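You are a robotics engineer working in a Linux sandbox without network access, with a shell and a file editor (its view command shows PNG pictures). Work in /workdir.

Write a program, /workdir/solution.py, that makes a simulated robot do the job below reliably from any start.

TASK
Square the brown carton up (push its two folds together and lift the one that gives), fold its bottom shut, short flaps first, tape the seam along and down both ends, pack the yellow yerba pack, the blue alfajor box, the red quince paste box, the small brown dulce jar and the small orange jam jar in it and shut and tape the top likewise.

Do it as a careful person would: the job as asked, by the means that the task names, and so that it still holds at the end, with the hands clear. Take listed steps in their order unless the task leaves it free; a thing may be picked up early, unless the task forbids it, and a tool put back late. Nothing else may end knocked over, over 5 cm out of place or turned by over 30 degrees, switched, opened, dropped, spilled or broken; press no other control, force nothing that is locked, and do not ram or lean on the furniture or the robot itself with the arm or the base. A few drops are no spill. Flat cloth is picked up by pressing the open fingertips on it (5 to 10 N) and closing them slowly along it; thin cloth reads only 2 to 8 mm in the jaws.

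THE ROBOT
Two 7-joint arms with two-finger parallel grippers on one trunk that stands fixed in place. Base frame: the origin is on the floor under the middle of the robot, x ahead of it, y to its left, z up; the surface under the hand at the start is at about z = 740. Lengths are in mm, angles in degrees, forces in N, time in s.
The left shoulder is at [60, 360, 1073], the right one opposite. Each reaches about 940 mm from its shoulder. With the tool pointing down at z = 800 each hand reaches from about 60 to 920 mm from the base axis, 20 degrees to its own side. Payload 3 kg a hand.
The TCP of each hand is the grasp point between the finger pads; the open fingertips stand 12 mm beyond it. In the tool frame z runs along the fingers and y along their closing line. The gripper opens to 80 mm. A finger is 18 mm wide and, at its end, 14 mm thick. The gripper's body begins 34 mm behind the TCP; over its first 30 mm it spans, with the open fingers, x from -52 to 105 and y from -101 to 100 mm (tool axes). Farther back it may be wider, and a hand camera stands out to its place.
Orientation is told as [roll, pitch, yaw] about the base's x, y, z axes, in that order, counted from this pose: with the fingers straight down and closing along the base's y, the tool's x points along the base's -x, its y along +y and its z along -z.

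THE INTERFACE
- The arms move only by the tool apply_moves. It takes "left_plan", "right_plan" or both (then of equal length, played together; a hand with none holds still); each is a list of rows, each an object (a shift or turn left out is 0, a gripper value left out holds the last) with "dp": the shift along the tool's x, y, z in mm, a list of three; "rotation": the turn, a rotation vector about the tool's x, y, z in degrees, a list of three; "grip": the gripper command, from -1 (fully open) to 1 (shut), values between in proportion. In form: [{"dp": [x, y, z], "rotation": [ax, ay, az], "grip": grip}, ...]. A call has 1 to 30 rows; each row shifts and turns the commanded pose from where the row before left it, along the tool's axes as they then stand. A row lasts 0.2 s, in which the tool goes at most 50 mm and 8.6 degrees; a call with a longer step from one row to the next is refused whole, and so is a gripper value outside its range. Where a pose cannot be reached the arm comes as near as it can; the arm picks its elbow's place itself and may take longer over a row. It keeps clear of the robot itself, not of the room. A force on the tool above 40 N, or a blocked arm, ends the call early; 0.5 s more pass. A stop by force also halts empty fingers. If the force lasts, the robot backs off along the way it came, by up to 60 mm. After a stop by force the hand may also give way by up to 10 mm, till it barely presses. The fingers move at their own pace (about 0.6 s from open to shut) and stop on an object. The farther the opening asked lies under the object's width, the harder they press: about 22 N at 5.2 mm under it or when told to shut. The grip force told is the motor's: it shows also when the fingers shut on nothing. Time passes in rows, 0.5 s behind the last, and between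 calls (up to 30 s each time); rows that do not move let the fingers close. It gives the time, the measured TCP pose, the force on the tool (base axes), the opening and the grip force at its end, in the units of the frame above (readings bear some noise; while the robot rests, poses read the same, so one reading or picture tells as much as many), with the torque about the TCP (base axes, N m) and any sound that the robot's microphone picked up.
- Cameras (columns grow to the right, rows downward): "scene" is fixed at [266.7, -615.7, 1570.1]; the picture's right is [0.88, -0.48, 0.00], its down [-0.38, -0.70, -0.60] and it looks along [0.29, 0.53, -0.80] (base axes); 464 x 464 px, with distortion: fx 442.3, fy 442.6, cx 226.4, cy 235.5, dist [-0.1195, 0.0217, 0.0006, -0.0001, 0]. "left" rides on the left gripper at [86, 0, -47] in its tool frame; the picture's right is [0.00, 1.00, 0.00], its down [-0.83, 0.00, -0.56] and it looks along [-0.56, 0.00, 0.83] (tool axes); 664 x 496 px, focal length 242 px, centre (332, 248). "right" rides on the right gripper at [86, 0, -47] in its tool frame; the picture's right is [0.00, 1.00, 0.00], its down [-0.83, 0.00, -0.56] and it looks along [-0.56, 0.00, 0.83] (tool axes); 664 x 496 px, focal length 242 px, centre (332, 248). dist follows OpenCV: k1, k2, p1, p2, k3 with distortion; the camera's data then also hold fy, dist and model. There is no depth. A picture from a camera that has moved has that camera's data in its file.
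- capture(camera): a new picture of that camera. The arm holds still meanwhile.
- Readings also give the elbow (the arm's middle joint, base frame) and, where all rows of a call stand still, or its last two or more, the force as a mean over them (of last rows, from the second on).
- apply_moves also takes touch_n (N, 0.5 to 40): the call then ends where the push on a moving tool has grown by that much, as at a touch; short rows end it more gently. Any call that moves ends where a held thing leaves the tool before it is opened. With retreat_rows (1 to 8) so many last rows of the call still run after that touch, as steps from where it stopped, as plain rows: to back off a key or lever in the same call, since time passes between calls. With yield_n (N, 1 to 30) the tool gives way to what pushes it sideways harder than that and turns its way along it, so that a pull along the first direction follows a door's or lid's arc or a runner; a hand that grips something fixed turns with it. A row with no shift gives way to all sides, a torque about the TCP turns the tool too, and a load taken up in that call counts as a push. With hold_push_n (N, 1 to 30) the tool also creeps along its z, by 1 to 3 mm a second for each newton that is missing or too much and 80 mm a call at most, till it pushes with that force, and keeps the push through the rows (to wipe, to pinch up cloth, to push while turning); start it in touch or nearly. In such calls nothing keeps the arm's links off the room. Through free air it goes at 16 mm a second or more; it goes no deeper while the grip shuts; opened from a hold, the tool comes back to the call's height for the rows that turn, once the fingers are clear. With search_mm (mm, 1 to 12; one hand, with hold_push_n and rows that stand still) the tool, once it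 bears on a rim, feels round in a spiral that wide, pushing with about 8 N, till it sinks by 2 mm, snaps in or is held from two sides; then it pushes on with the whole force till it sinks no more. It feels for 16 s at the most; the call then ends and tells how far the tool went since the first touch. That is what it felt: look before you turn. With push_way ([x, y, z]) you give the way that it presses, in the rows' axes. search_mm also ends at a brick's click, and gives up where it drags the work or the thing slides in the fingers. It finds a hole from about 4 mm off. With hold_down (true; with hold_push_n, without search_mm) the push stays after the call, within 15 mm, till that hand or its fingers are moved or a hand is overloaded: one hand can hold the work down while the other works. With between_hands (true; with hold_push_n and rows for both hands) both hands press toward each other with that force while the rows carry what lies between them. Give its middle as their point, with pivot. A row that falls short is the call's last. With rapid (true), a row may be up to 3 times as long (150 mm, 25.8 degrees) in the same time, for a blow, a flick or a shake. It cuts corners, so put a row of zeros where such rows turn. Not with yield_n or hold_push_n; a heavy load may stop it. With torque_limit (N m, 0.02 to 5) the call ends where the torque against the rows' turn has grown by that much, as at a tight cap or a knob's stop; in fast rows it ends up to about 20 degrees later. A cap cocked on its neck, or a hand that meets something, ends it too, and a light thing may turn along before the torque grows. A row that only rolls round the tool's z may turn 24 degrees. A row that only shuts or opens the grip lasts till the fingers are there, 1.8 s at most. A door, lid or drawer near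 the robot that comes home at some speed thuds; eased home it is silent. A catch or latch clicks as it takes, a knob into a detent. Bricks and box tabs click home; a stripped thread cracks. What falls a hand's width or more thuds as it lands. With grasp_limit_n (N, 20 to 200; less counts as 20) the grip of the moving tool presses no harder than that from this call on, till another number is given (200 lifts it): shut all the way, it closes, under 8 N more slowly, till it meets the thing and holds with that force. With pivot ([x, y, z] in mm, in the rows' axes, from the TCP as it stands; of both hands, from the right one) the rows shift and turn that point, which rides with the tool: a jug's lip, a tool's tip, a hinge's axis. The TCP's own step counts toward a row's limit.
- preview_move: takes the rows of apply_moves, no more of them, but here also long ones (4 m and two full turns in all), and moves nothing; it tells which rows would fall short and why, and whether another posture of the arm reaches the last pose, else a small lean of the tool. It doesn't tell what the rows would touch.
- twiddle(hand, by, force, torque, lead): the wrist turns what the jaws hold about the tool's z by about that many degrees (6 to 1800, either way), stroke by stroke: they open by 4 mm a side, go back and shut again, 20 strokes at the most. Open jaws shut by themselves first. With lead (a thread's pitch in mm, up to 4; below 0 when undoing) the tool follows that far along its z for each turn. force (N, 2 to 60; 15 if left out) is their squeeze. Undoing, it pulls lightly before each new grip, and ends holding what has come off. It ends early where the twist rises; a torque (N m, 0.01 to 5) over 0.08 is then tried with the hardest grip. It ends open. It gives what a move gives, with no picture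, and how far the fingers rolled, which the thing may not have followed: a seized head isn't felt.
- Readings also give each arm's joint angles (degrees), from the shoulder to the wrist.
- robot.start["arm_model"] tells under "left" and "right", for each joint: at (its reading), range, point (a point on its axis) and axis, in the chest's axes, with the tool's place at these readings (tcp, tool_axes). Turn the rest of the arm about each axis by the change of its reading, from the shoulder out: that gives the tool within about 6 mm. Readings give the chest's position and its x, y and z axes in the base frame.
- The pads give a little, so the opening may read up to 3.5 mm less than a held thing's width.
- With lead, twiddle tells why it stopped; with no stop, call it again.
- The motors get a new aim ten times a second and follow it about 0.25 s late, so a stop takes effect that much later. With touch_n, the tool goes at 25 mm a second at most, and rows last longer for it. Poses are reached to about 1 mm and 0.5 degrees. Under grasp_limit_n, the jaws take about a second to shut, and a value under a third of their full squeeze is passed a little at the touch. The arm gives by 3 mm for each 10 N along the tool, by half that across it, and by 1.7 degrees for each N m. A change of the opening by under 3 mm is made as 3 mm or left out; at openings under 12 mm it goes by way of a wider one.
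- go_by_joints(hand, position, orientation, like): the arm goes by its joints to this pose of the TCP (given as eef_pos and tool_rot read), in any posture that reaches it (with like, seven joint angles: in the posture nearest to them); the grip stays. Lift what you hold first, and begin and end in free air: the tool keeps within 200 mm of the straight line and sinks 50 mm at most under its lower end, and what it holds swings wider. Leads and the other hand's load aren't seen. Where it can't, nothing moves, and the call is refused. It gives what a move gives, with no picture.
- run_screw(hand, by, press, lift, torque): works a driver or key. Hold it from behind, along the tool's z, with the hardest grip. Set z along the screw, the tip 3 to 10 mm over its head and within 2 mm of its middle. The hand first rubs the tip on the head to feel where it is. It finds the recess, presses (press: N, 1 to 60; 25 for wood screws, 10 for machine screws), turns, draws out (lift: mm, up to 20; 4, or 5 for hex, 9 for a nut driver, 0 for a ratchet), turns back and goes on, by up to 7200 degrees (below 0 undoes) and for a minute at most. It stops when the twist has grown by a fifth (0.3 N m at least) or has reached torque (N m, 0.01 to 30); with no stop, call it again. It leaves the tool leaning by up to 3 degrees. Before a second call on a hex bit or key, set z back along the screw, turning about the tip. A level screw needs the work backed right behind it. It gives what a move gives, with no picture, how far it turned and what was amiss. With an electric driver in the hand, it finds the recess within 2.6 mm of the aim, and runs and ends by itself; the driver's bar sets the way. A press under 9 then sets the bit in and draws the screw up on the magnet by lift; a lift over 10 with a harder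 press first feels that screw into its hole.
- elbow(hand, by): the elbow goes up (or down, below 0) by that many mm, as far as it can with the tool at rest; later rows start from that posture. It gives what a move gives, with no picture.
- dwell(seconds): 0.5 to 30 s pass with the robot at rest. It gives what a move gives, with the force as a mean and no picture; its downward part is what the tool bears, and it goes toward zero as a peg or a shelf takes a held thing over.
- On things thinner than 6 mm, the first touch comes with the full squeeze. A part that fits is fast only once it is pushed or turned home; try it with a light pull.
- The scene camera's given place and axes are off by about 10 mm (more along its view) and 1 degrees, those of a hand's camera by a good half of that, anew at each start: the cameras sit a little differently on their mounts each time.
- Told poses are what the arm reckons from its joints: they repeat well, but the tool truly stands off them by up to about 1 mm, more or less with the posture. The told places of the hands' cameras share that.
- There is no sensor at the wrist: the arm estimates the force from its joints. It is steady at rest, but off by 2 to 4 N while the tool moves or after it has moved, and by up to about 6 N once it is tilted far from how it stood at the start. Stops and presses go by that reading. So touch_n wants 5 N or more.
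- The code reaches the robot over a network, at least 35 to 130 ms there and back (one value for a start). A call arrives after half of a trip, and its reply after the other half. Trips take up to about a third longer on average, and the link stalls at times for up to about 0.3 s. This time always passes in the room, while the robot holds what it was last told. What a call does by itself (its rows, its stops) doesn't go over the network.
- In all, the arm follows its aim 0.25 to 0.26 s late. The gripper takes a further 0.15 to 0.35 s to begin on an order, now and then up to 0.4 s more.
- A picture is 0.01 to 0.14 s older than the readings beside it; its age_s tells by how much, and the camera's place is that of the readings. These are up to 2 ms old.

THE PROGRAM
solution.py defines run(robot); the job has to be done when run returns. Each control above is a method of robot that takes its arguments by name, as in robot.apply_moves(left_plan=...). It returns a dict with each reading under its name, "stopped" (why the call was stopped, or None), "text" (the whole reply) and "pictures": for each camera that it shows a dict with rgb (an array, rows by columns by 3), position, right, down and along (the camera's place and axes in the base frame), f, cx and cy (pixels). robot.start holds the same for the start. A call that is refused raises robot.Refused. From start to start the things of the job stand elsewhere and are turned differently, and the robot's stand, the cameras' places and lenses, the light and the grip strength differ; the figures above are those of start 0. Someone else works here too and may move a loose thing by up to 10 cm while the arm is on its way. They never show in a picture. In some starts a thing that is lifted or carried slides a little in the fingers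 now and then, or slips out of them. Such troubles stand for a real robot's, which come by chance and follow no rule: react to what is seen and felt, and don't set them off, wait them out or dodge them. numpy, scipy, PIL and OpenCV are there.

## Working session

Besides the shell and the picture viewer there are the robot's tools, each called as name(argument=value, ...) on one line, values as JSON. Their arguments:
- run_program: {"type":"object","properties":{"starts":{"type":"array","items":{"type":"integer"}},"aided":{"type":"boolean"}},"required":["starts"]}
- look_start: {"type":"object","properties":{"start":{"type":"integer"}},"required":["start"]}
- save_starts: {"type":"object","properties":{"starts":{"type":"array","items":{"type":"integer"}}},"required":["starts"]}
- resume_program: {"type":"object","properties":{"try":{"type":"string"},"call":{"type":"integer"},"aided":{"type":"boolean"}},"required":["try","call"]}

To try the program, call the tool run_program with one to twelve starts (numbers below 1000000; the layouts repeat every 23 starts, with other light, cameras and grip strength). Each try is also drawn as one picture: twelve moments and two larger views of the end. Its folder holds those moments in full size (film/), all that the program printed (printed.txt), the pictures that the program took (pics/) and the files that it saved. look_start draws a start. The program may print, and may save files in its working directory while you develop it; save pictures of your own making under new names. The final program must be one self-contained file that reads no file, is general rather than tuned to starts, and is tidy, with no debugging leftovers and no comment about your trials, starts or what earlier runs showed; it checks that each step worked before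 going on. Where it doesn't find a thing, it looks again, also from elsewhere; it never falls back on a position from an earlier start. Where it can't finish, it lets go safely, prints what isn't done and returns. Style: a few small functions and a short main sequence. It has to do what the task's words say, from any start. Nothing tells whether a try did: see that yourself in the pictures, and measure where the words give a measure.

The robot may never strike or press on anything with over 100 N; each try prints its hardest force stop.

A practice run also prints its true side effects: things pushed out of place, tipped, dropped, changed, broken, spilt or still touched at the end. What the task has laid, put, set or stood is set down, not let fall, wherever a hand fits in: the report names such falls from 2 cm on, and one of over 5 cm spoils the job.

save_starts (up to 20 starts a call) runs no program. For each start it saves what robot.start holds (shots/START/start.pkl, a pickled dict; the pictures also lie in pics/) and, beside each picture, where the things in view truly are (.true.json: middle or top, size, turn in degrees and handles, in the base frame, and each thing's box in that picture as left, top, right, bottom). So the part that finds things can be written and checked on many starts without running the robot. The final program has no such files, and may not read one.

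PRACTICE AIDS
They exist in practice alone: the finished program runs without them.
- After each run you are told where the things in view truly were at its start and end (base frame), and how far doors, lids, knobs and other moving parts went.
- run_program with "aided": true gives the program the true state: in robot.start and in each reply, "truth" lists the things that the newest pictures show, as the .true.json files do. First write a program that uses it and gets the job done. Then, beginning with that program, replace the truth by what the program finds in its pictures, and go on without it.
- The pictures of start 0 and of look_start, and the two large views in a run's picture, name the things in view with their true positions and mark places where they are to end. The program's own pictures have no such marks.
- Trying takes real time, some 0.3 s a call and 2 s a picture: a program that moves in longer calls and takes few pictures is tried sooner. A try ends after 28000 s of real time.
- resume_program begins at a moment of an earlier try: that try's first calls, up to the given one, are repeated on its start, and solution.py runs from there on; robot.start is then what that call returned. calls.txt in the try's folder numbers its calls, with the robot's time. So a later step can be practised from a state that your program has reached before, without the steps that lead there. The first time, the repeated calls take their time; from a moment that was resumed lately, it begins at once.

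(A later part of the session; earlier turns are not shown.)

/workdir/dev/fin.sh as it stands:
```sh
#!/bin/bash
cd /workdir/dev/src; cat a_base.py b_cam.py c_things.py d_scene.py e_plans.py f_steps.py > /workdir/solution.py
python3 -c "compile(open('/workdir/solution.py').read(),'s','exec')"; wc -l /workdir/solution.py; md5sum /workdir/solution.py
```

```bash
cd /workdir/dev; sed -n 130,520p src/f_steps.py
```

```text
    rig, carton = scene.rig, scene.carton
    site = working_site(scene, height)
    if apart(site, carton.pose) < 8:
        return
    strokes = easiest(scene, [sliding_strokes(carton.pose, site, height, hand, side, camera)
                              for hand in HANDS for side in (1, -1) for camera in (0, 180)], carton)
    scene.reach(strokes, 45)
    rig.follow(strokes[:1])
    rig.grip(joined(strokes), 0, 20)
    rig.follow(strokes[1:2])
    rig.grip(joined(strokes), 30)
    rig.follow(strokes[2:])
    scene.expect(site)
    require(apart(carton.pose, site) < 30, 'the carton has not followed the hand')


def fold_bottom_sides(scene):
    strokes = at(scene.carton.pose, bottom_sides_strokes())
    scene.reach(strokes, 50)
    scene.rig.follow(strokes)
    scene.expect(shape=(53, 53, 88, 88))
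    require(min(scene.carton.shape[:2]) > 35, 'a long bottom flap has not stayed folded')


def hover(scene, thing, hand, choose, opening, then=()):
    """Brings a hand over a thing, and makes sure that it is still there. Returns the chosen poses and details."""
    thing.on_table, near = True, scene.others(scene.things['leaflet'])
    for _ in range(5):
        (poses, *details), seen = choose(), thing.pose
        require(least_gap(swept(poses, HAND_BALLS), scene.blocks(thing, *near, table=False)) > -15,
                f'the leaflet is in the way of the {thing.name}')
        errand = [(40, {hand: poses})], opening, thing, *near
        scene.approach(*errand, then=then)
        scene.find(thing, [scene.look(hand)], [hand])
        if apart(thing.pose, seen) < 15:
            if apart(scene.rig.pose[hand], poses[0]) > 10:
                scene.approach(*errand, then=then)
            return [thing.pose @ inv(seen) @ pose for pose in poses], *details
    raise Trouble(f'the {thing.name} is not where it was seen')


def pick_up(scene, thing, hand, poses, width, body, limit):
    """Follows the poses, and shuts the fingers on the thing at the last but one."""
    rig, (grasp, lift) = scene.rig, inv(thing.pose) @ poses[-2:]
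    rig.feel({hand: poses[:-1]}, 8)
    rig.grip([hand], 0, limit)
    require(-6 < rig.opening[hand] - width < 13, f'the fingers have missed the {thing.name}')
    scene.held[hand], rig.load[hand] = (thing, [grasp, lift], rig.opening[hand]), [swept([inv(grasp)], body)]
    thing.home, thing.on_table = thing.pose if thing.home is None else thing.home, False
    rig.move({hand: [raised(poses[-2], 10), poses[-1]]}, 20)


def release(scene, hand):
    rig = scene.rig
    rig.grip([hand], rig.opening[hand] + (10 if hand == 'left' else 35))
    scene.held.pop(hand)[0].left_at, rig.load[hand] = rig.pose[hand], ()


def put_back(scene, hand):
    """Sets the held thing down at its home."""
    rig, (thing, poses, width) = scene.rig, scene.held[hand]
    *way, grasp = thing.home @ poses[::-1]
    rig.travel([(20, {hand: [*way, grasp]})], scene.blocks())
    rig.move({hand: way[1:]}, 8)
    rig.feel({hand: [raised(grasp, 22)]}, 8)
    rig.move({hand: [raised(grasp, -8)]}, 4, touch_n=6)
    rig.grip([hand], rig.opening[hand] + 10)
    rig.grip([hand], 0, 20)                     # straightens what has twisted in the fingers
    require(rig.opening[hand] > width - 6, f'the {thing.name} is not back in its place')
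    release(scene, hand)
    thing.pose, thing.home, thing.on_table = thing.home, None, True
    rig.move({hand: [raised(grasp, 55), way[-1]]}, 25)


def lay_back(scene, gun, home):
    """Lays the gun on its plate again, at its home or a little nearer."""
    sites = [home @ shift(-nearer) for nearer in range(120, -41, -40)]
    strokes = easiest(scene, [laying_strokes(gun.boxes()[0][0], site, lean, camera, swing) for lean in (0, 16)
                              for site in sites for camera in (0, 180) for swing in (1, -1)], gun)
    lifting, laying = inv(gun.pose) @ strokes[0][1]['right'], inv(home) @ strokes[2][1]['right'][::-1]
    poses, = hover(scene, gun, 'right', lambda: [list(gun.pose @ lifting)], 50, strokes[1:])
    pick_up(scene, gun, 'right', poses, 21, np.array([(-130, 0, z, 50) for z in (-50, -130, -210)]), 20)
    gun.home, scene.held['right'] = home, (gun, laying, scene.rig.opening['right'])
    scene.rig.follow(strokes[1:2])
    put_back(scene, 'right')


def recover_gun(scene):
    """Looks where and how the gun has landed after leaving the fingers, and lays it so that it can be taken."""
    for _ in range(3):
        upright = tape_gun()
        gun, _ = scene.identify([upright, tape_gun(overturned=True)])
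        if gun is upright and ease(scene, fetching_strokes(gun.pose), gun) > 0:
            gun.home, scene.gun = scene.gun.home, gun
            return
        lay_back(scene, gun, scene.gun.home)
    raise Trouble('the tape gun does not stay on its plate')


def fetch_gun(scene, height):
    if scene.gun.home is not None:
        recover_gun(scene)
    gun, then = scene.gun, at(scene.carton.pose, taping_strokes(height))
    poses, = hover(scene, gun, 'right', lambda: [joined(fetching_strokes(gun.pose))['right']], 55, then)
    pick_up(scene, gun, 'right', poses, 21, GUN_BALLS, 200)


def tape_shares(views, pose, height):
    """How much of the seam, and of the way down the near and the far end, is redder than the card on both sides."""
    def redder(view, line):
        rgb = pick(view.smooth, view.project(apply(pose, line[:, None] + box([0], (-44, 0, 44), [0])))) + 0.01
        red = np.log(rgb[..., 0] / rgb[..., 1])
        return red[:, 1] - red[:, ::2].max(1) > 0.05

    def share(line, normal):
        facing = [view for view in views if (apply(inv(pose), view.pose[:3, 3]) - line[0]) @ normal > 0]
        return np.mean(np.any([redder(view, line) for view in facing], 0))

    ends = [share(box([124 * side], [0], range(height - 30, height - 3, 2)), (side, 0, 0)) for side in (-1, 1)]
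    return [share(box(range(-114, 115, 3), [0], [height + 4]), (0, 0, 1)), *ends]


def lay_tape(scene, height):
    """One strip; the left hand keeps the flaps down and the carton in its place."""
    rig, carton = scene.rig, scene.carton
    strokes = at(carton.pose, taping_strokes(height))
    scene.reach(strokes, 80)
    rig.follow(strokes[1:3])
    press = max(30 - rig.reply['right_grip_force'], 0) / 2                      # a weak grip gives way more
    require(any('rip' in rig.follow(at(carton.pose, taping_strokes(height, press + more)[3:5])) for more in (0, 4, 8)),
            'the tape does not stick')
    rig.follow(strokes[5:6])
    rig.move(strokes[6][1], strokes[6][0], touch_n=7)
    longer = rig.pose['right'][2, 3] - strokes[6][1]['right'][0][2, 3] - 9.5     # the touch tells how the gun is held
    rig.follow(at(carton.pose, taping_strokes(height, press, longer))[7:])
    carton.shape = 90, 90, 90, 90


def is_taped(scene, height):
    """Whether tape holds the flaps shut, along the seam and down both ends. Glare can hide it in some views."""
    carton, views = scene.carton, scene.expect()
    for turn in (0, -35, 25) if min(carton.shape[:2]) > 78 else ():
        views += scene.watch(carton, turn=turn) if turn else []
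        seam, *ends = tape_shares(views, carton.pose, height)
        if seam > 0.93 and min(ends) > 0.7:
            return True
    return False


def tape(scene, height):
    """Tapes the upper flaps, unless an earlier attempt has done so, and puts the gun back."""
    if min(scene.carton.shape[:2]) <= 78 or not is_taped(scene, height):
        fetch_gun(scene, height)
        lay_tape(scene, height)
        put_back(scene, 'right')
        require(is_taped(scene, height), 'no tape holds the flaps along the seam and down both ends')
    elif scene.gun.home is not None:            # it has slipped out on its way back
        fetch_gun(scene, height)
        put_back(scene, 'right')


def shift_for_flip(scene):
    """Brings the taped carton to where both hands can turn it over."""
    carton = scene.carton
    places = scatter((max(scene.edge + 102, 420), max(scene.edge + 150, 600)), (-260, -100), (-10, 20))
    places[0] = *carton.pose[:2, 3], heading(carton.pose)
    costs = 0.02 * norm(places[:, :2] - places[0, :2]) + 0.15 * np.maximum(scene.edge + 145 - places[:, 0], 0)
    walls, centre = skin(carton.model(*carton.shape)[:1]), shift(0, 0, BOTTOM_UP / 2)
    room = swept([raised(centre, 78) @ ry(turn) @ inv(centre) for turn in range(0, 181, 30)], walls)
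    site = scene.choose_site(places, costs + 4 * (np.arange(len(places)) > 0), [flipping_strokes()], room, walls)
    if apart(site, carton.pose) > 8:
        strokes = easiest(scene, [shifting_strokes(carton.pose, site, diagonal, camera)
                                  for diagonal in (1, -1) for camera in (0, 180)], carton)
        scene.reach(strokes, 80)
        scene.rig.follow(strokes)
        scene.expect(site)
        require(apart(carton.pose, site) < 30, 'the carton has not followed the hands')


def flip(scene):
    carton = scene.carton
    carry(scene, at(carton.pose, flipping_strokes()), 50)
    views = scene.expect(None, standing(UPRIGHT), (0, 0, 0, 0))
    if tape_shares(views, carton.pose, BOTTOM_UP)[0] > 0.7:
        carton.model, carton.shape = standing(BOTTOM_UP), (90, 90, 90, 90)
        raise Trouble('the carton is still bottom up')


def spread(scene):
    strokes = at(scene.carton.pose, spreading_strokes())
    scene.reach(strokes, 50)
    scene.rig.follow(strokes)
    scene.expect(shape=(-32, -32, 0, 0))
    require(max(scene.carton.shape[:2]) < -20, 'a long top flap has not stayed out of the way')


def hand_round(width):
    """The balls of a hand that is opened round something of this width."""
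    fingers = [(0, side * (width / 2 + 15), z, 10) for side in (-1, 1) for z in (3, -15)]
    return np.vstack([HAND_BALLS[HAND_BALLS[:, 2] < -20], fingers])


def way_in(scene, thing, beside=0):
    """The shift of a good towards the middle of the tray, as far as there is room for it, and that much beside it."""
    tray, (length, width, _) = scene.things['tray'], thing.size
    body, way = skin([box((-length / 2, length / 2), (-width / 2 - beside, width / 2 + beside), [30])]), np.eye(4)
    for share in np.linspace(0.1, 1, 10):
        farther = shift(*share * (tray.middle() - thing.middle())[:2])
        if least_gap(swept([farther @ thing.pose], body), scene.blocks(thing, tray, table=False)) < 3:
            break
        way = farther
    return way


def choose_grasp(scene, thing):
    """The best way to take a good for packing: the hand's poses, the hold in the carton, and whether it is easy.

    A jar, which is glass and can roll, is lifted away from the tray's rim and the table's edge.
    """
    length, width, height = thing.size
    hand, lift, found = hand_round(width), LIFT if length > width else LIFT @ way_in(scene, thing), []
    for rank, hold in enumerate(PACKING[thing.name][1]):
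        inside = best_courses(at(scene.carton.pose, packing_strokes(thing, hold)), [])[0]
        for yaw in range(0, 360, 180 if length > width else 20):
            for lean in range(-30, 31, 6):
                z = TRAY_FLOOR + height - GRIP_DEPTH - abs(lean) / 4
                grasp = thing.pose @ place(0, 0, z, yaw) @ rx(lean) @ ry(hold[1]) @ DOWN
                poses = [grasp @ shift(0, 0, -75), grasp, lift @ grasp]
                spheres = swept([*poses, blend(*poses[1:], 0.5)], hand)
                room = 10 + 2 * least_gap(spheres, scene.blocks(thing, scene.things['tray']))
                easy = room > 6 and abs(lean) <= 12
                found.append((min(inside, room, 20), abs(lean) / 2 + 1.5 * rank, poses, hold, easy))
    best, chosen = -999, None
    for hope, cost, poses, hold, easy in sorted(found, key=lambda f: f[1] - f[0]):
        margin = margin_of('left', poses) if hope - cost > best else -999
        if min(hope, margin) - cost > best:
            best, chosen = min(hope, margin) - cost, (poses, hold, easy and margin > 6)
    return chosen


def take(scene, thing):
    """Picks a good up with the left hand. Returns the hold for the carton."""
    length, width, height = thing.size
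    poses, hold, _ = hover(scene, thing, 'left', lambda: choose_grasp(scene, thing), width + 18)
    body = np.array([(side * (length - width) / 2, 0, TRAY_FLOOR + height / 2, 40) for side in (-1, 0, 1)])
    pick_up(scene, thing, 'left', poses, width - 2, body, 20)
    return hold


def move_aside(scene, jar, thing):
    """Sets a jar on a spot of the tray that is in reach and has room for it and the hand, far from the thing."""
    def merit(home):
        hand = swept(home @ poses, hand_round(jar.size[1]))
        gap = least_gap(np.vstack([hand, [*home[:2, 3], TABLE + 40, 30]]), scene.blocks(tray, table=False))
        return 10 * min(gap, 25) + norm(home[:3, 3] - thing.pose[:3, 3])

    take(scene, jar)
    tray, poses = scene.things['tray'], scene.held['left'][1]
    poses[1] = LIFT @ poses[0]
    spots = [shift(*spot) for spot in apply(tray.pose, box(range(-55, 56, 10), range(-105, 106, 10), [0]))]
    reachable = (home for home in sorted(spots, key=merit, reverse=True) if margin_of('left', list(home @ poses)) > 0)
    jar.home = next(reachable, jar.home)
    put_back(scene, 'left')


def draw_in(scene, thing):
    """Draws a good towards the middle of the tray, as far as the way is free."""
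    rig, width = scene.rig, thing.size[1]
    poses, *_ = hover(scene, thing, 'left', lambda: choose_grasp(scene, thing), width + 26)
    way = way_in(scene, thing, 15)
    rig.feel({'left': poses[:2]}, 8)
    rig.grip(['left'], 0, 20)
    rig.move({'left': [raised(poses[1], 5), raised(way @ poses[1], 5), way @ poses[1]]}, 10)
    rig.grip(['left'], width + 26)
    rig.move({'left': [way @ poses[0]]}, 18)
    thing.pose = way @ thing.pose


def jars_beside(scene, thing):
    """The standing jars next to a thing, from left to right."""
    jars = [jar for jar in scene.others(thing) if not jar.turn and norm(jar.middle() - thing.middle()) < 110]
    return sorted(jars, key=lambda jar: -jar.middle()[1])


def clear_the_way(scene, thing):
    """While a good is hard to take, the jars next to it are moved aside, and then it is drawn in."""
    for jar in jars_beside(scene, thing):
        if not choose_grasp(scene, thing)[2]:
            move_aside(scene, jar, thing)
    if not choose_grasp(scene, thing)[2] and 40 < norm((thing.middle() - scene.things['tray'].middle())[:2]) < 160:
        draw_in(scene, thing)


def facing_lid(views, jar):
    """The pose of a lying jar with x towards its lid, which is redder than the jam and paler than the dulce."""
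    def redness(pose):
        band = apply(pose @ LYING, [(-25 * cos(a), 25 * sin(a), TRAY_FLOOR + 62.5) for a in range(-40, 41, 8)])
        rgb = np.vstack([pick(view.smooth, view.project(band))[pick(view.hidden, view.project(band), 1) == 0]
                         for view in views]) + 0.01
        return np.median(rgb[:, 0] / rgb[:, 1])

    return (max if jar.name == 'jam jar' else min)(jar.pose, jar.pose @ rz(180), key=redness)


def right_jar(scene, jar, views):
    """Takes a lying jar by its neck and stands it on the tray; failing that, it is laid there another way round."""
    def left(poses): return [(20, {'left': list(poses)})]

    def choose():
        start = facing_lid(views, jar) @ LYING
        options = [(righting_poses(start, grasp), grasp, upright) for grasp, upright in NECK_GRASPS]
        return max(options, key=lambda option: min(ease(scene, left(option[0]), jar), 4 if option[2] else 0))

    for other in jars_beside(scene, jar):
        if ease(scene, left(choose()[0]), jar) < 4:
            move_aside(scene, other, jar)
    poses, grasp, upright = hover(scene, jar, 'left', choose, 72)
    pick_up(scene, jar, 'left', poses, 47, np.array([[0, 0, TRAY_FLOOR + 25, 42]]), 20)
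    grasp = grasp if upright else LYING @ grasp
    poses, yaws = [grasp, raised(grasp, 110)], range(0, 360, 30) if upright else (180, 210, 150)
    spots = apply(scene.things['tray'].pose, box((0, -45, 45), (0, -50, 50, -95, 95), [0]))
    jar.home = max((place(*spot, yaw) for spot in spots for yaw in yaws),
                   key=lambda home: ease(scene, left(home @ poses), jar))
    scene.held['left'] = jar, poses, scene.rig.opening['left']
    put_back(scene, 'left')


def recover_good(scene, name):
    """Looks where and how a good lies after a mishap. A jar that has fallen over is stood up."""
    for _ in range(4):
        thing, views = scene.identify([good(name), good(name, toppled=True)])
        if thing.colour == GOODS[name][0]:
            return
        right_jar(scene, thing, views)
    raise Trouble(f'the {name} does not stay upright')


def seen_inside(view, pose, thing):
    """How well the best patch in the carton shows the top of this good."""
    colour, (_, width, height) = GOODS[thing.name][0], thing.size
    xs, colour = (range(-5, 36, 5), 'shaded ' + colour) if 'jar' in thing.name else (range(-100, 101, 5), colour)
    patches = box(xs, range(-60, 61, 5), [3.5 + height])[:, None] + drum(0, 0, min(width / 2 - 8, 14), [0])
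    return pick(view.likeness(colour), view.project(apply(pose, patches))).mean(1).max()


def is_packed(scene, thing):
    scene.rig.grip(['left'], 80)
    views = [scene.look(hand) for hand in HANDS]
    scene.find(scene.carton, views)
    return seen_inside(views[0], scene.carton.pose, thing) > 0.58


def shove(scene, name, hold):
    """Pushes a box on to its place in the carton, where the hand is too wide to set it down."""
    for strokes in shoving_strokes(name, hold):
        scene.rig.grip(['left'], 0)
        scene.rig.follow(at(scene.carton.pose, strokes))
        for share in (0.5, 1, 0.5):
            scene.rig.grip(['left'], share * PACKING[name][3])


def pack(scene, name):
    rig, carton, thing = scene.rig, scene.carton, scene.things[name]
    if thing.left_at is not None and not thing.on_table and norm((thing.left_at - carton.pose)[:2, 3]) < 130:
        scene.approach(at(carton.pose, [(30, {'left': [slot(0, 270, 0, 0, 18, -1)]})]), 80)
        if is_packed(scene, thing):             # in an earlier attempt
            return
    if name in scene.begun or not thing.on_table:
        recover_good(scene, name)
    scene.begun.add(name)
    thing = scene.things[name]
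    clear_the_way(scene, thing)
    hold = take(scene, thing)
    strokes = at(carton.pose, packing_strokes(thing, hold))
    flap = block(carton.pose @ shift(0, 82, UPRIGHT) @ rx(carton.shape[0]), (-118, 118), (-2, 2), (0, 81), -10)
    rig.travel(strokes, scene.blocks(), [flap, *scene.blocks(carton)])          # the wrist comes close to the left flap
    rig.feel(strokes[0][1], 10, 15)
    rig.move(strokes[1][1], 3, touch_n=6)
    require(rig.opening['left'] > thing.size[1] - 10, f'the {name} has left the fingers')
    release(scene, 'left')
    rig.follow(strokes[2:3])
    if PACKING[name][2]:
        shove(scene, name, hold)
    rig.follow(strokes[3:])
    require(is_packed(scene, thing), f'the {name} is not in the carton')


def fold_top(scene):
    rig, carton = scene.rig, scene.carton
    scene.expect()
    ends, sides = at(carton.pose, top_ends_strokes()), at(carton.pose, top_sides_strokes())
```

```bash
cd /workdir; sed -n 425,465p runs/112_start4020/log.txt | cut -c1-160; ls runs/112_start4020/pics | awk -F_ '$1>=430 && $1<=480' | grep png | tr '\n' ' '; grep -n -A12 'quince box \[' runs/111_start4020/printed.txt | head; cat dev/mont.py
```

```text
  411 apply [36,62,24,64,-25,66,-180] l [0,0,1] [1,-1,0] 32.0 80.0 
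  412 apply [28,39,31,83,-22,47,-178] l [-1,0,0] [0,-1,1] 32.0 80.0 
  413 apply [28,39,31,83,-22,47,-178] l [-1,0,0] [0,-1,1] 80.0 80.0 
F 415 carton [ 538. -244.   30.] [-34. -31.   1.  -2.] [0.83] err [-0.8 -0.6] -0.5 Bb90 Bf90 Bl90 Br90 Tb-32 Tf-30 Tl-0 Tr-0 w88
V seen_inside 1.0
OBJ 416 packed alfajor box [620.0, -210.0, 773.0] -65.0 0 [747.0, 799.0] age 0
ALF [ 88. -11.  33.] -5
DONE 12 fmax 3
STEP 13 pack the quince box 416
  417 apply [28,39,31,83,-22,47,-178] l [-1,0,0] [0,-1,1] 69.0 80.0 
  418 go_by left [0,0,2] [0,-1,1] 69.0 80.0 
  419 go_by left [-1,0,0] [2,-3,0] 69.0 80.0 
  420 go_by left [0,0,0] [-1,-2,2] 69.0 80.0 
  421 go_by left [0,0,0] [0,-2,1] 69.0 80.0 
  422 go_by left [-1,0,0] [0,-1,1] 69.0 80.0 
  423 go_by left [-1,0,0] [0,-2,0] 69.0 80.0 
  424 go_by left [0,1,1] [1,0,0] 69.0 80.0 
  425 apply [23,53,-2,67,-2,53,23] l [0,1,1] [1,0,0] 69.0 80.0 
F 426 jam jar [808.  75.   0.]  [0.63] err [-0.1  1.1] 0.0 
LIFT jam jar [-81. -41. 110.] from [ 51. -61.]
  427 apply [22,63,-2,60,-2,50,23] l [0,-1,1] [1,-2,-2] 69.0 80.0 
  428 apply [22,63,-1,60,-2,49,22] l [0,-1,1] [1,-2,-2] 49.6 80.0 
  429 apply [28,40,-2,84,-3,48,28] l [0,0,-1] [1,-1,-1] 49.6 80.0 
H jam jar (-44, -8, -1) 49.6
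  430 apply [28,21,-2,116,-4,36,30] l [0,1,-2] [-1,-2,1] 49.6 80.0 
  431 apply [28,34,-2,111,-5,28,30] l [0,0,-1] [-1,-2,2] 49.6 80.0 
  432 apply [28,36,-2,110,-5,26,30] l [1,0,0] [0,-2,0] 49.6 80.0 stopped in row 8 (left hand): the force on the tool changed by as much as was asked; the comman
  433 apply [28,36,-2,110,-5,26,30] l [1,0,1] [0,-2,0] 59.6 80.0 
  434 apply [28,36,-2,110,-5,26,30] l [1,0,1] [0,-2,0] 49.4 80.0 
  435 apply [28,36,-2,110,-5,26,30] l [1,0,1] [0,-2,0] 59.4 80.0 
  436 apply [29,21,-2,116,-5,36,31] l [0,0,-1] [0,-1,0] 59.4 80.0 
  437 apply [29,21,-2,116,-5,36,31] l [0,0,-1] [0,-1,0] 69.4 80.0 
  438 go_by left [0,0,0] [-1,-1,1] 69.4 80.0 
  439 go_by left [0,1,0] [-1,-2,1] 69.4 80.0 
  440 go_by left [0,1,0] [0,-2,-1] 69.4 80.0 
  441 go_by left [0,1,0] [1,-2,0] 69.4 80.0 
  442 go_by left [0,0,0] [1,-3,1] 69.4 80.0 
  443 go_by left [0,0,0] [1,-2,2] 69.4 80.0 
  444 apply [26,55,3,67,-7,40,-168] l [0,0,0] [1,-2,2] 69.4 80.0 
F 445 dulce jar [806. -30.   0.]  [0.84] err [1.6 1.7] 0.0 
LIFT dulce jar [-81.  63. 110.] from [-53. -59.]
434_left.png 462_left.png 463_right.png 464_left.png 475_left.png import sys,glob,os
from PIL import Image,ImageDraw
out,d=sys.argv[1:3]; fs=[glob.glob(f'/workdir/runs/{d}/pics/{n}_*.png')[0] for n in sys.argv[3:]]
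c=min(4,len(fs)); w,h=498,372
W=Image.new('RGB',(w*c,h*((len(fs)+c-1)//c)))
for k,f in enumerate(fs):
    im=Image.open(f).convert('RGB').resize((w,h),Image.LANCZOS).rotate(180); ImageDraw.Draw(im).text((3,3),os.path.basename(f),fill='cyan'); W.paste(im,(k%c*w,k//c*h))
W.save(out)
```

```bash
cd /workdir; python3 dev/mont.py /tmp/m.png 112_start4020 434 462 463 464 475; sed -n 495,580p runs/112_start4020/log.txt | grep -v go_by | cut -c1-160; cat dev/src/a_base.py | sed -n '/def feel/,/def follow/p'
```

```text
  473 apply [27,50,-7,65,9,33,104] l [0,1,-1] [1,-1,1] 67.2 80.0 
  474 apply [-14,-22,-5,141,15,62,-96] r [0,1,0] [1,-1,1] 67.2 80.0 
  475 apply [27,50,-7,65,9,34,104] [-14,-22,-5,141,15,62,-96] lr [0,0,-1] [1,-1,1] 80.0 80.0 
  483 apply [29,21,3,92,15,64,-85] [-14,-24,-5,145,15,59,-97] lr [0,-2,0] [0,0,2] 80.0 80.0 
F 485 carton [ 538. -245.   30.] [-30. -32.  -4.  -5.] [0.74] err [-0.1  0.2] -1.0 Bb90 Bf90 Bl90 Br90 Tb-32 Tf-30 Tl-0 Tr-0 w88
  492 apply [11,-12,7,114,6,93,17] [10,-16,-3,118,1,94,8] lr [-1,0,-1] [0,-2,0] 80.0 80.0 
  502 apply [27,8,-1,96,0,76,95] [0,-8,-14,118,-13,68,-99] lr [0,0,0] [1,-1,0] 80.0 80.0 
  511 apply [13,20,1,84,4,90,14] [-22,10,-1,98,-6,85,-22] lr [0,2,0] [-1,-3,0] 80.0 80.0 
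  521 apply [11,-3,-4,112,-11,72,-79] [12,-6,4,113,1,72,86] lr [2,0,0] [-1,-1,2] 80.0 80.0 
  529 apply [23,5,8,104,1,62,-10] [7,-8,-10,119,1,57,-13] lr [0,0,0] [0,-1,1] 80.0 80.0 
  535 apply [28,-22,2,140,1,52,-2] [3,-31,4,147,6,54,-16] lr [-1,-1,0] [0,0,1] 80.0 80.0 
Q quince box [0.84, 0.61]
ID 0 [865.  23.  89.]
  538 apply [28,-22,2,140,1,52,-1] l [-1,-1,0] [0,0,1] 58.0 80.0 
  542 apply [26,58,-4,75,9,15,103] l [0,1,0] [-1,0,2] 58.0 80.0 
F 543 quince box [862.  22.  89.]  [0.9] err [ 0.5 -1.9] 0.9 
  544 apply [25,77,-4,49,9,22,104] l [0,0,3] [0,-1,2] 58.0 80.0 
  545 apply [25,76,-4,50,9,22,104] l [-6,0,12] [0,-1,2] 38.4 80.0 
  546 apply [32,56,-5,89,20,2,96] l [1,-1,11] [1,-1,2] 30.8 80.0 
  547 apply [32,56,-5,90,20,2,96] l [1,0,2] [1,-2,1] 58.0 80.0 
  548 apply [34,43,-6,104,21,2,95] l [0,-1,1] [1,-1,0] 58.0 80.0 
  549 apply [34,43,-6,104,21,2,95] l [0,-1,0] [1,-1,0] 50.0 80.0 
  552 apply [40,56,-27,70,40,58,92] l [0,0,0] [-1,-1,1] 50.0 80.0 
F 553 quince box [773.  25.  89.]  [0.86] err [ 0.4 -1.2] 0.5 
LIFT quince box [-20.  10. 110.] from [  1. -26.]
  554 apply [37,68,-24,58,40,56,95] l [1,0,0] [1,-2,0] 50.0 80.0 
  555 apply [37,68,-24,58,40,56,95] l [1,0,0] [1,-2,0] 31.0 80.0 
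  556 apply [42,52,-28,72,39,60,94] l [0,0,-1] [0,-1,1] 30.8 80.0 
H quince box (-8, 12, -1) 30.8
  557 apply [2,-32,0,146,4,56,-20] r [0,0,-1] [0,0,0] 30.8 80.0 
  558 apply [0,-32,-4,144,3,59,-25] r [0,0,-1] [0,-2,2] 30.8 80.0 
  559 apply [-2,-32,-7,141,2,62,-29] r [0,0,-1] [0,-1,2] 30.8 80.0 
    def feel(self, plan, step, force=10):
        """Moves gently, where nothing should be met."""
        self.move(plan, step, touch_n=force)
        require(not self.reply['stopped'], self.reply['stopped'])

    def follow(self, strokes):
```

View /tmp/m.png

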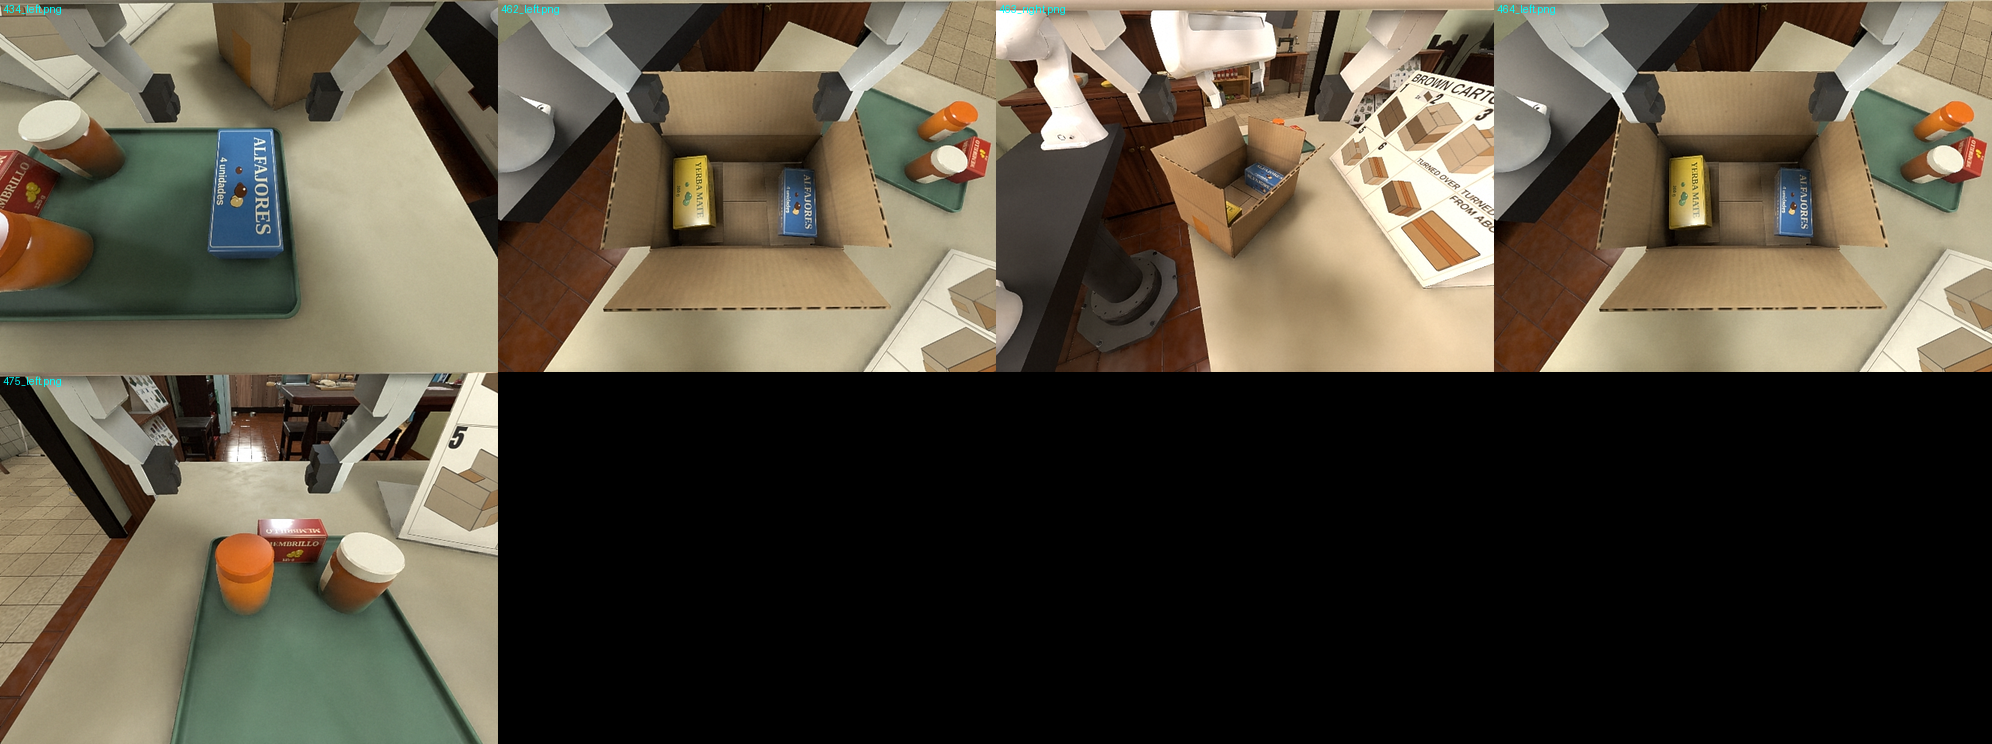

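```bash
cd /workdir/dev && ./fin.sh && cp /workdir/solution.py solution_113.py && rm -rf bak113 && cp -r src bak113
```

```text
1816 /workdir/solution.py
dd3768620254ae2d43cd679788e43bb6  /workdir/solution.py
```

run_program(starts=[5001,5002,5003,5004,5005,5006,5007,5008,5009,5010,5011,5012])

```text
start 5001: the program ran to its end; ended at 1008 s after 624 calls; force stops 0; side effects: none; picture: runs/113_start5001/film.png
truly, at the start (base frame, mm): yellow yerba pack middle [655.0, 80.0, 775.0], turned 169.0 degrees; brown carton inside top [460.0, -257.0, 823.0], turned -63.0 degrees; blue alfajor box middle [637.0, -10.0, 771.0], turned 169.0 degrees; red quince paste box middle [680.0, 213.0, 767.0], turned 169.0 degrees; small brown dulce jar middle [720.0, 144.0, 779.0], turned 169.0 degrees; small orange jam jar middle [618.0, 164.0, 779.0], turned 169.0 degrees; brown carton left wall middle [481.0, -201.0, 748.0], turned to 2.0 degrees (shut 90.0, open 0.0); brown carton left bottom flap middle [403.0, -241.0, 748.0], turned to 0.0 degrees (shut 90.0, open 0.0); brown carton front bottom flap middle [418.0, -278.0, 742.0], turned to 0.0 degrees (shut 90.0, open 0.0); green parts tray middle [657.0, 93.0, 746.0], turned 169.0 degrees; brown carton left top flap middle [559.0, -161.0, 748.0], turned to 0.0 degrees (shut 90.0, open 0.0); brown carton front top flap middle [581.0, -195.0, 742.0], turned to 0.0 degrees (shut 90.0, open 0.0); brown carton back wall middle [572.0, -379.0, 751.0], turned to 178.0 degrees (shut 90.0, open 0.0); brown carton back bottom flap middle [491.0, -421.0, 751.0], turned to 0.0 degrees (shut 90.0, open 0.0); brown carton back top flap middle [653.0, -337.0, 751.0], turned to 0.0 degrees (shut 90.0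, open 0.0)
truly, at the end (base frame, mm): brown carton middle [469.0, -188.0, 792.0], turned 36.0 degrees; brown carton right top flap middle [586.0, -207.0, 839.0], turned to 89.8 degrees (shut 90.0, open 0.0); brown carton left top flap middle [452.0, -299.0, 839.0], turned to 89.8 degrees (shut 90.0, open 0.0); brown carton front top flap middle [493.0, -221.0, 843.0], turned to 90.1 degrees (shut 90.0, open 0.0); brown carton back top flap middle [546.0, -284.0, 843.0], turned to 90.0 degrees (shut 90.0, open 0.0); brown carton right wall middle [618.0, -182.0, 792.0], turned to 87.6 degrees (shut 90.0, open 0.0); brown carton left wall middle [420.0, -324.0, 792.0], turned to 87.6 degrees (shut 90.0, open 0.0); brown carton back wall middle [569.0, -318.0, 792.0], turned to 92.4 degrees (shut 90.0, open 0.0); green parts tray middle [657.0, 93.0, 746.0], turned 169.0 degrees; red tape gun middle [580.0, -656.0, 769.0], turned 9.0 degrees
truly, parts that move: brown carton left wall turns from 90 (shut) to 0 (open) degrees: 2 at the start, 2 to 134.2 on the way, 87.6 at the end; brown carton left bottom flap turns from 90 (shut) to 0 (open) degrees: 0 at the start, 0 to 163.5 on the way, 89.7 at the end; brown carton front bottom flap turns from 90 (shut) to 0 (open) degrees: 0 at the start, -0.2 to 90.3 on the way, 90 at the end; brown carton left top flap turns from 90 (shut) to 0 (open) degrees: 0 at the start, -0.7 to 98.6 on the way, 89.8 at the end; brown carton front top flap turns from 90 (shut) to 0 (open) degrees: 0 at the start, -63.8 to 90.1 on the way, 90.1 at the end; brown carton back wall turns from 90 (shut) to 0 (open) degrees: 178 at the start, 45.8 to 178 on the way, 92.4 at the end; brown carton back bottom flap turns from 90 (shut) to 0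 (open) degrees: 0 at the start, 0 to 90.2 on the way, 90 at the end; brown carton back top flap turns from 90 (shut) to 0 (open) degrees: 0 at the start, -66.3 to 90 on the way, 90 at the end
The carton is packed and taped.

start 5002: the program ran to its end; ended at 1004 s after 604 calls; force stops 0; side effects: none; picture: runs/113_start5002/film.png
truly, at the start (base frame, mm): brown carton middle [736.0, -260.0, 742.0], turned -92.0 degrees; yellow yerba pack middle [755.0, 106.0, 775.0], turned -8.0 degrees; brown carton inside top [692.0, -259.0, 823.0], turned -92.0 degrees; blue alfajor box middle [767.0, 197.0, 771.0], turned -8.0 degrees; red quince paste box middle [737.0, -28.0, 767.0], turned -8.0 degrees; small brown dulce jar middle [693.0, 38.0, 779.0], turned -8.0 degrees; small orange jam jar middle [796.0, 24.0, 779.0], turned -8.0 degrees; brown carton front bottom flap middle [645.0, -258.0, 742.0], turned to 0.0 degrees (shut 90.0, open 0.0); brown carton left bottom flap middle [650.0, -218.0, 748.0], turned to 0.0 degrees (shut 90.0, open 0.0); brown carton back bottom flap middle [641.0, -418.0, 751.0], turned to 0.0 degrees (shut 90.0, open 0.0); green parts tray middle [753.0, 93.0, 746.0], turned -8.0 degrees; brown carton left wall middle [737.0, -220.0, 748.0], turned to 2.0 degrees (shut 90.0, open 0.0); brown carton back wall middle [732.0, -420.0, 751.0], turned to 178.0 degrees (shut 90.0, open 0.0); brown carton left top flap middle [825.0, -222.0, 748.0], turned to 0.0 degrees (shut 90.0, open 0.0); brown carton front top flap middle [827.0, -263.0, 742.0], turned to 0.0 degrees (shut 90.0, open 0.0); brown carton back top flap middle [823.0, -422.0, 751.0], turned to 0.0 degrees (shut 90.0, open 0.0)
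truly, at the end (base frame, mm): brown carton middle [512.0, -139.0, 792.0], turned 30.0 degrees; brown carton right top flap middle [626.0, -169.0, 839.0], turned to 90.0 degrees (shut 90.0, open 0.0); brown carton left top flap middle [484.0, -247.0, 839.0], turned to 90.0 degrees (shut 90.0, open 0.0); brown carton back top flap middle [579.0, -242.0, 843.0], turned to 90.2 degrees (shut 90.0, open 0.0); brown carton front top flap middle [532.0, -174.0, 843.0], turned to 90.3 degrees (shut 90.0, open 0.0); brown carton right wall middle [661.0, -147.0, 792.0], turned to 87.6 degrees (shut 90.0, open 0.0); brown carton left wall middle [450.0, -269.0, 792.0], turned to 87.6 degrees (shut 90.0, open 0.0); brown carton back wall middle [599.0, -277.0, 792.0], turned to 92.4 degrees (shut 90.0, open 0.0); green parts tray middle [753.0, 93.0, 746.0], turned -8.0 degrees; red tape gun middle [658.0, -665.0, 769.0], turned -8.0 degrees
truly, parts that move: brown carton front bottom flap turns from 90 (shut) to 0 (open) degrees: 0 at the start, -0.4 to 90.3 on the way, 90 at the end; brown carton left bottom flap turns from 90 (shut) to 0 (open) degrees: 0 at the start, 0 to 165 on the way, 89.7 at the end; brown carton back bottom flap turns from 90 (shut) to 0 (open) degrees: 0 at the start, 0 to 90.2 on the way, 90 at the end; brown carton left wall turns from 90 (shut) to 0 (open) degrees: 2 at the start, 2 to 134.3 on the way, 87.6 at the end; brown carton back wall turns from 90 (shut) to 0 (open) degrees: 178 at the start, 45.7 to 178 on the way, 92.4 at the end; brown carton left top flap turns from 90 (shut) to 0 (open) degrees: 0 at the start, 0 to 99.8 on the way, 90 at the end; brown carton front top flap turns from 90 (shut) to 0 (open) degrees: 0 at the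 start, -65.8 to 90.3 on the way, 90.3 at the end; brown carton back top flap turns from 90 (shut) to 0 (open) degrees: 0 at the start, -66.8 to 90.2 on the way, 90.2 at the end
The carton is packed and taped.

start 5003: the program ran to its end; ended at 1058 s after 622 calls; force stops 0; side effects: none; picture: runs/113_start5003/film.png
truly, at the start (base frame, mm): brown carton middle [560.0, -135.0, 742.0], turned -90.0 degrees; yellow yerba pack middle [735.0, 174.0, 775.0], turned 170.0 degrees; brown carton inside top [515.0, -135.0, 823.0], turned -90.0 degrees; blue alfajor box middle [718.0, 84.0, 771.0], turned 170.0 degrees; red quince paste box middle [759.0, 307.0, 767.0], turned 170.0 degrees; small brown dulce jar middle [799.0, 239.0, 779.0], turned 170.0 degrees; small orange jam jar middle [697.0, 257.0, 779.0], turned 170.0 degrees; brown carton back top flap middle [651.0, -295.0, 751.0], turned to 0.0 degrees (shut 90.0, open 0.0); brown carton back wall middle [560.0, -295.0, 751.0], turned to 178.0 degrees (shut 90.0, open 0.0); brown carton front top flap middle [651.0, -135.0, 742.0], turned to 0.0 degrees (shut 90.0, open 0.0); brown carton left top flap middle [647.0, -95.0, 748.0], turned to 0.0 degrees (shut 90.0, open 0.0); brown carton left wall middle [560.0, -95.0, 748.0], turned to 2.0 degrees (shut 90.0, open 0.0); carton leaflet middle [900.0, -205.0, 873.0], turned -90.0 degrees; brown carton back bottom flap middle [469.0, -295.0, 751.0], turned to 0.0 degrees (shut 90.0, open 0.0); brown carton front bottom flap middle [469.0, -135.0, 742.0], turned to 0.0 degrees (shut 90.0, open 0.0); brown carton left bottom flap middle [473.0, -95.0, 748.0], turned to 0.0 degrees (shut 90.0, open 0.0)
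truly, at the end (base frame, mm): brown carton middle [493.0, -80.0, 792.0], turned 35.0 degrees; brown carton right top flap middle [610.0, -100.0, 839.0], turned to 89.8 degrees (shut 90.0, open 0.0); brown carton left top flap middle [475.0, -190.0, 839.0], turned to 89.8 degrees (shut 90.0, open 0.0); brown carton front top flap middle [516.0, -113.0, 843.0], turned to 90.1 degrees (shut 90.0, open 0.0); brown carton back top flap middle [569.0, -177.0, 843.0], turned to 90.0 degrees (shut 90.0, open 0.0); brown carton right wall middle [642.0, -75.0, 792.0], turned to 87.6 degrees (shut 90.0, open 0.0); brown carton left wall middle [443.0, -215.0, 792.0], turned to 87.6 degrees (shut 90.0, open 0.0); brown carton back wall middle [592.0, -210.0, 792.0], turned to 92.4 degrees (shut 90.0, open 0.0); green parts tray middle [737.0, 187.0, 746.0], turned 170.0 degrees; red tape gun middle [581.0, -538.0, 769.0], turned 1.0 degrees
truly, parts that move: brown carton back top flap turns from 90 (shut) to 0 (open) degrees: 0 at the start, -66.2 to 90 on the way, 90 at the end; brown carton back wall turns from 90 (shut) to 0 (open) degrees: 178 at the start, 45.7 to 178 on the way, 92.4 at the end; brown carton front top flap turns from 90 (shut) to 0 (open) degrees: 0 at the start, -65.4 to 90.1 on the way, 90.1 at the end; brown carton left top flap turns from 90 (shut) to 0 (open) degrees: 0 at the start, 0 to 99.6 on the way, 89.8 at the end; brown carton left wall turns from 90 (shut) to 0 (open) degrees: 2 at the start, 2 to 134.3 on the way, 87.6 at the end; brown carton back bottom flap turns from 90 (shut) to 0 (open) degrees: 0 at the start, 0 to 90.3 on the way, 90 at the end; brown carton front bottom flap turns from 90 (shut) to 0 (open) degrees: 0 at the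 start, 0 to 90.3 on the way, 90 at the end; brown carton left bottom flap turns from 90 (shut) to 0 (open) degrees: 0 at the start, 0 to 164.9 on the way, 89.7 at the end
The carton is packed and taped.

start 5004: the program ran to its end; ended at 1011 s after 586 calls; force stops 0; side effects: none; picture: runs/113_start5004/film.png
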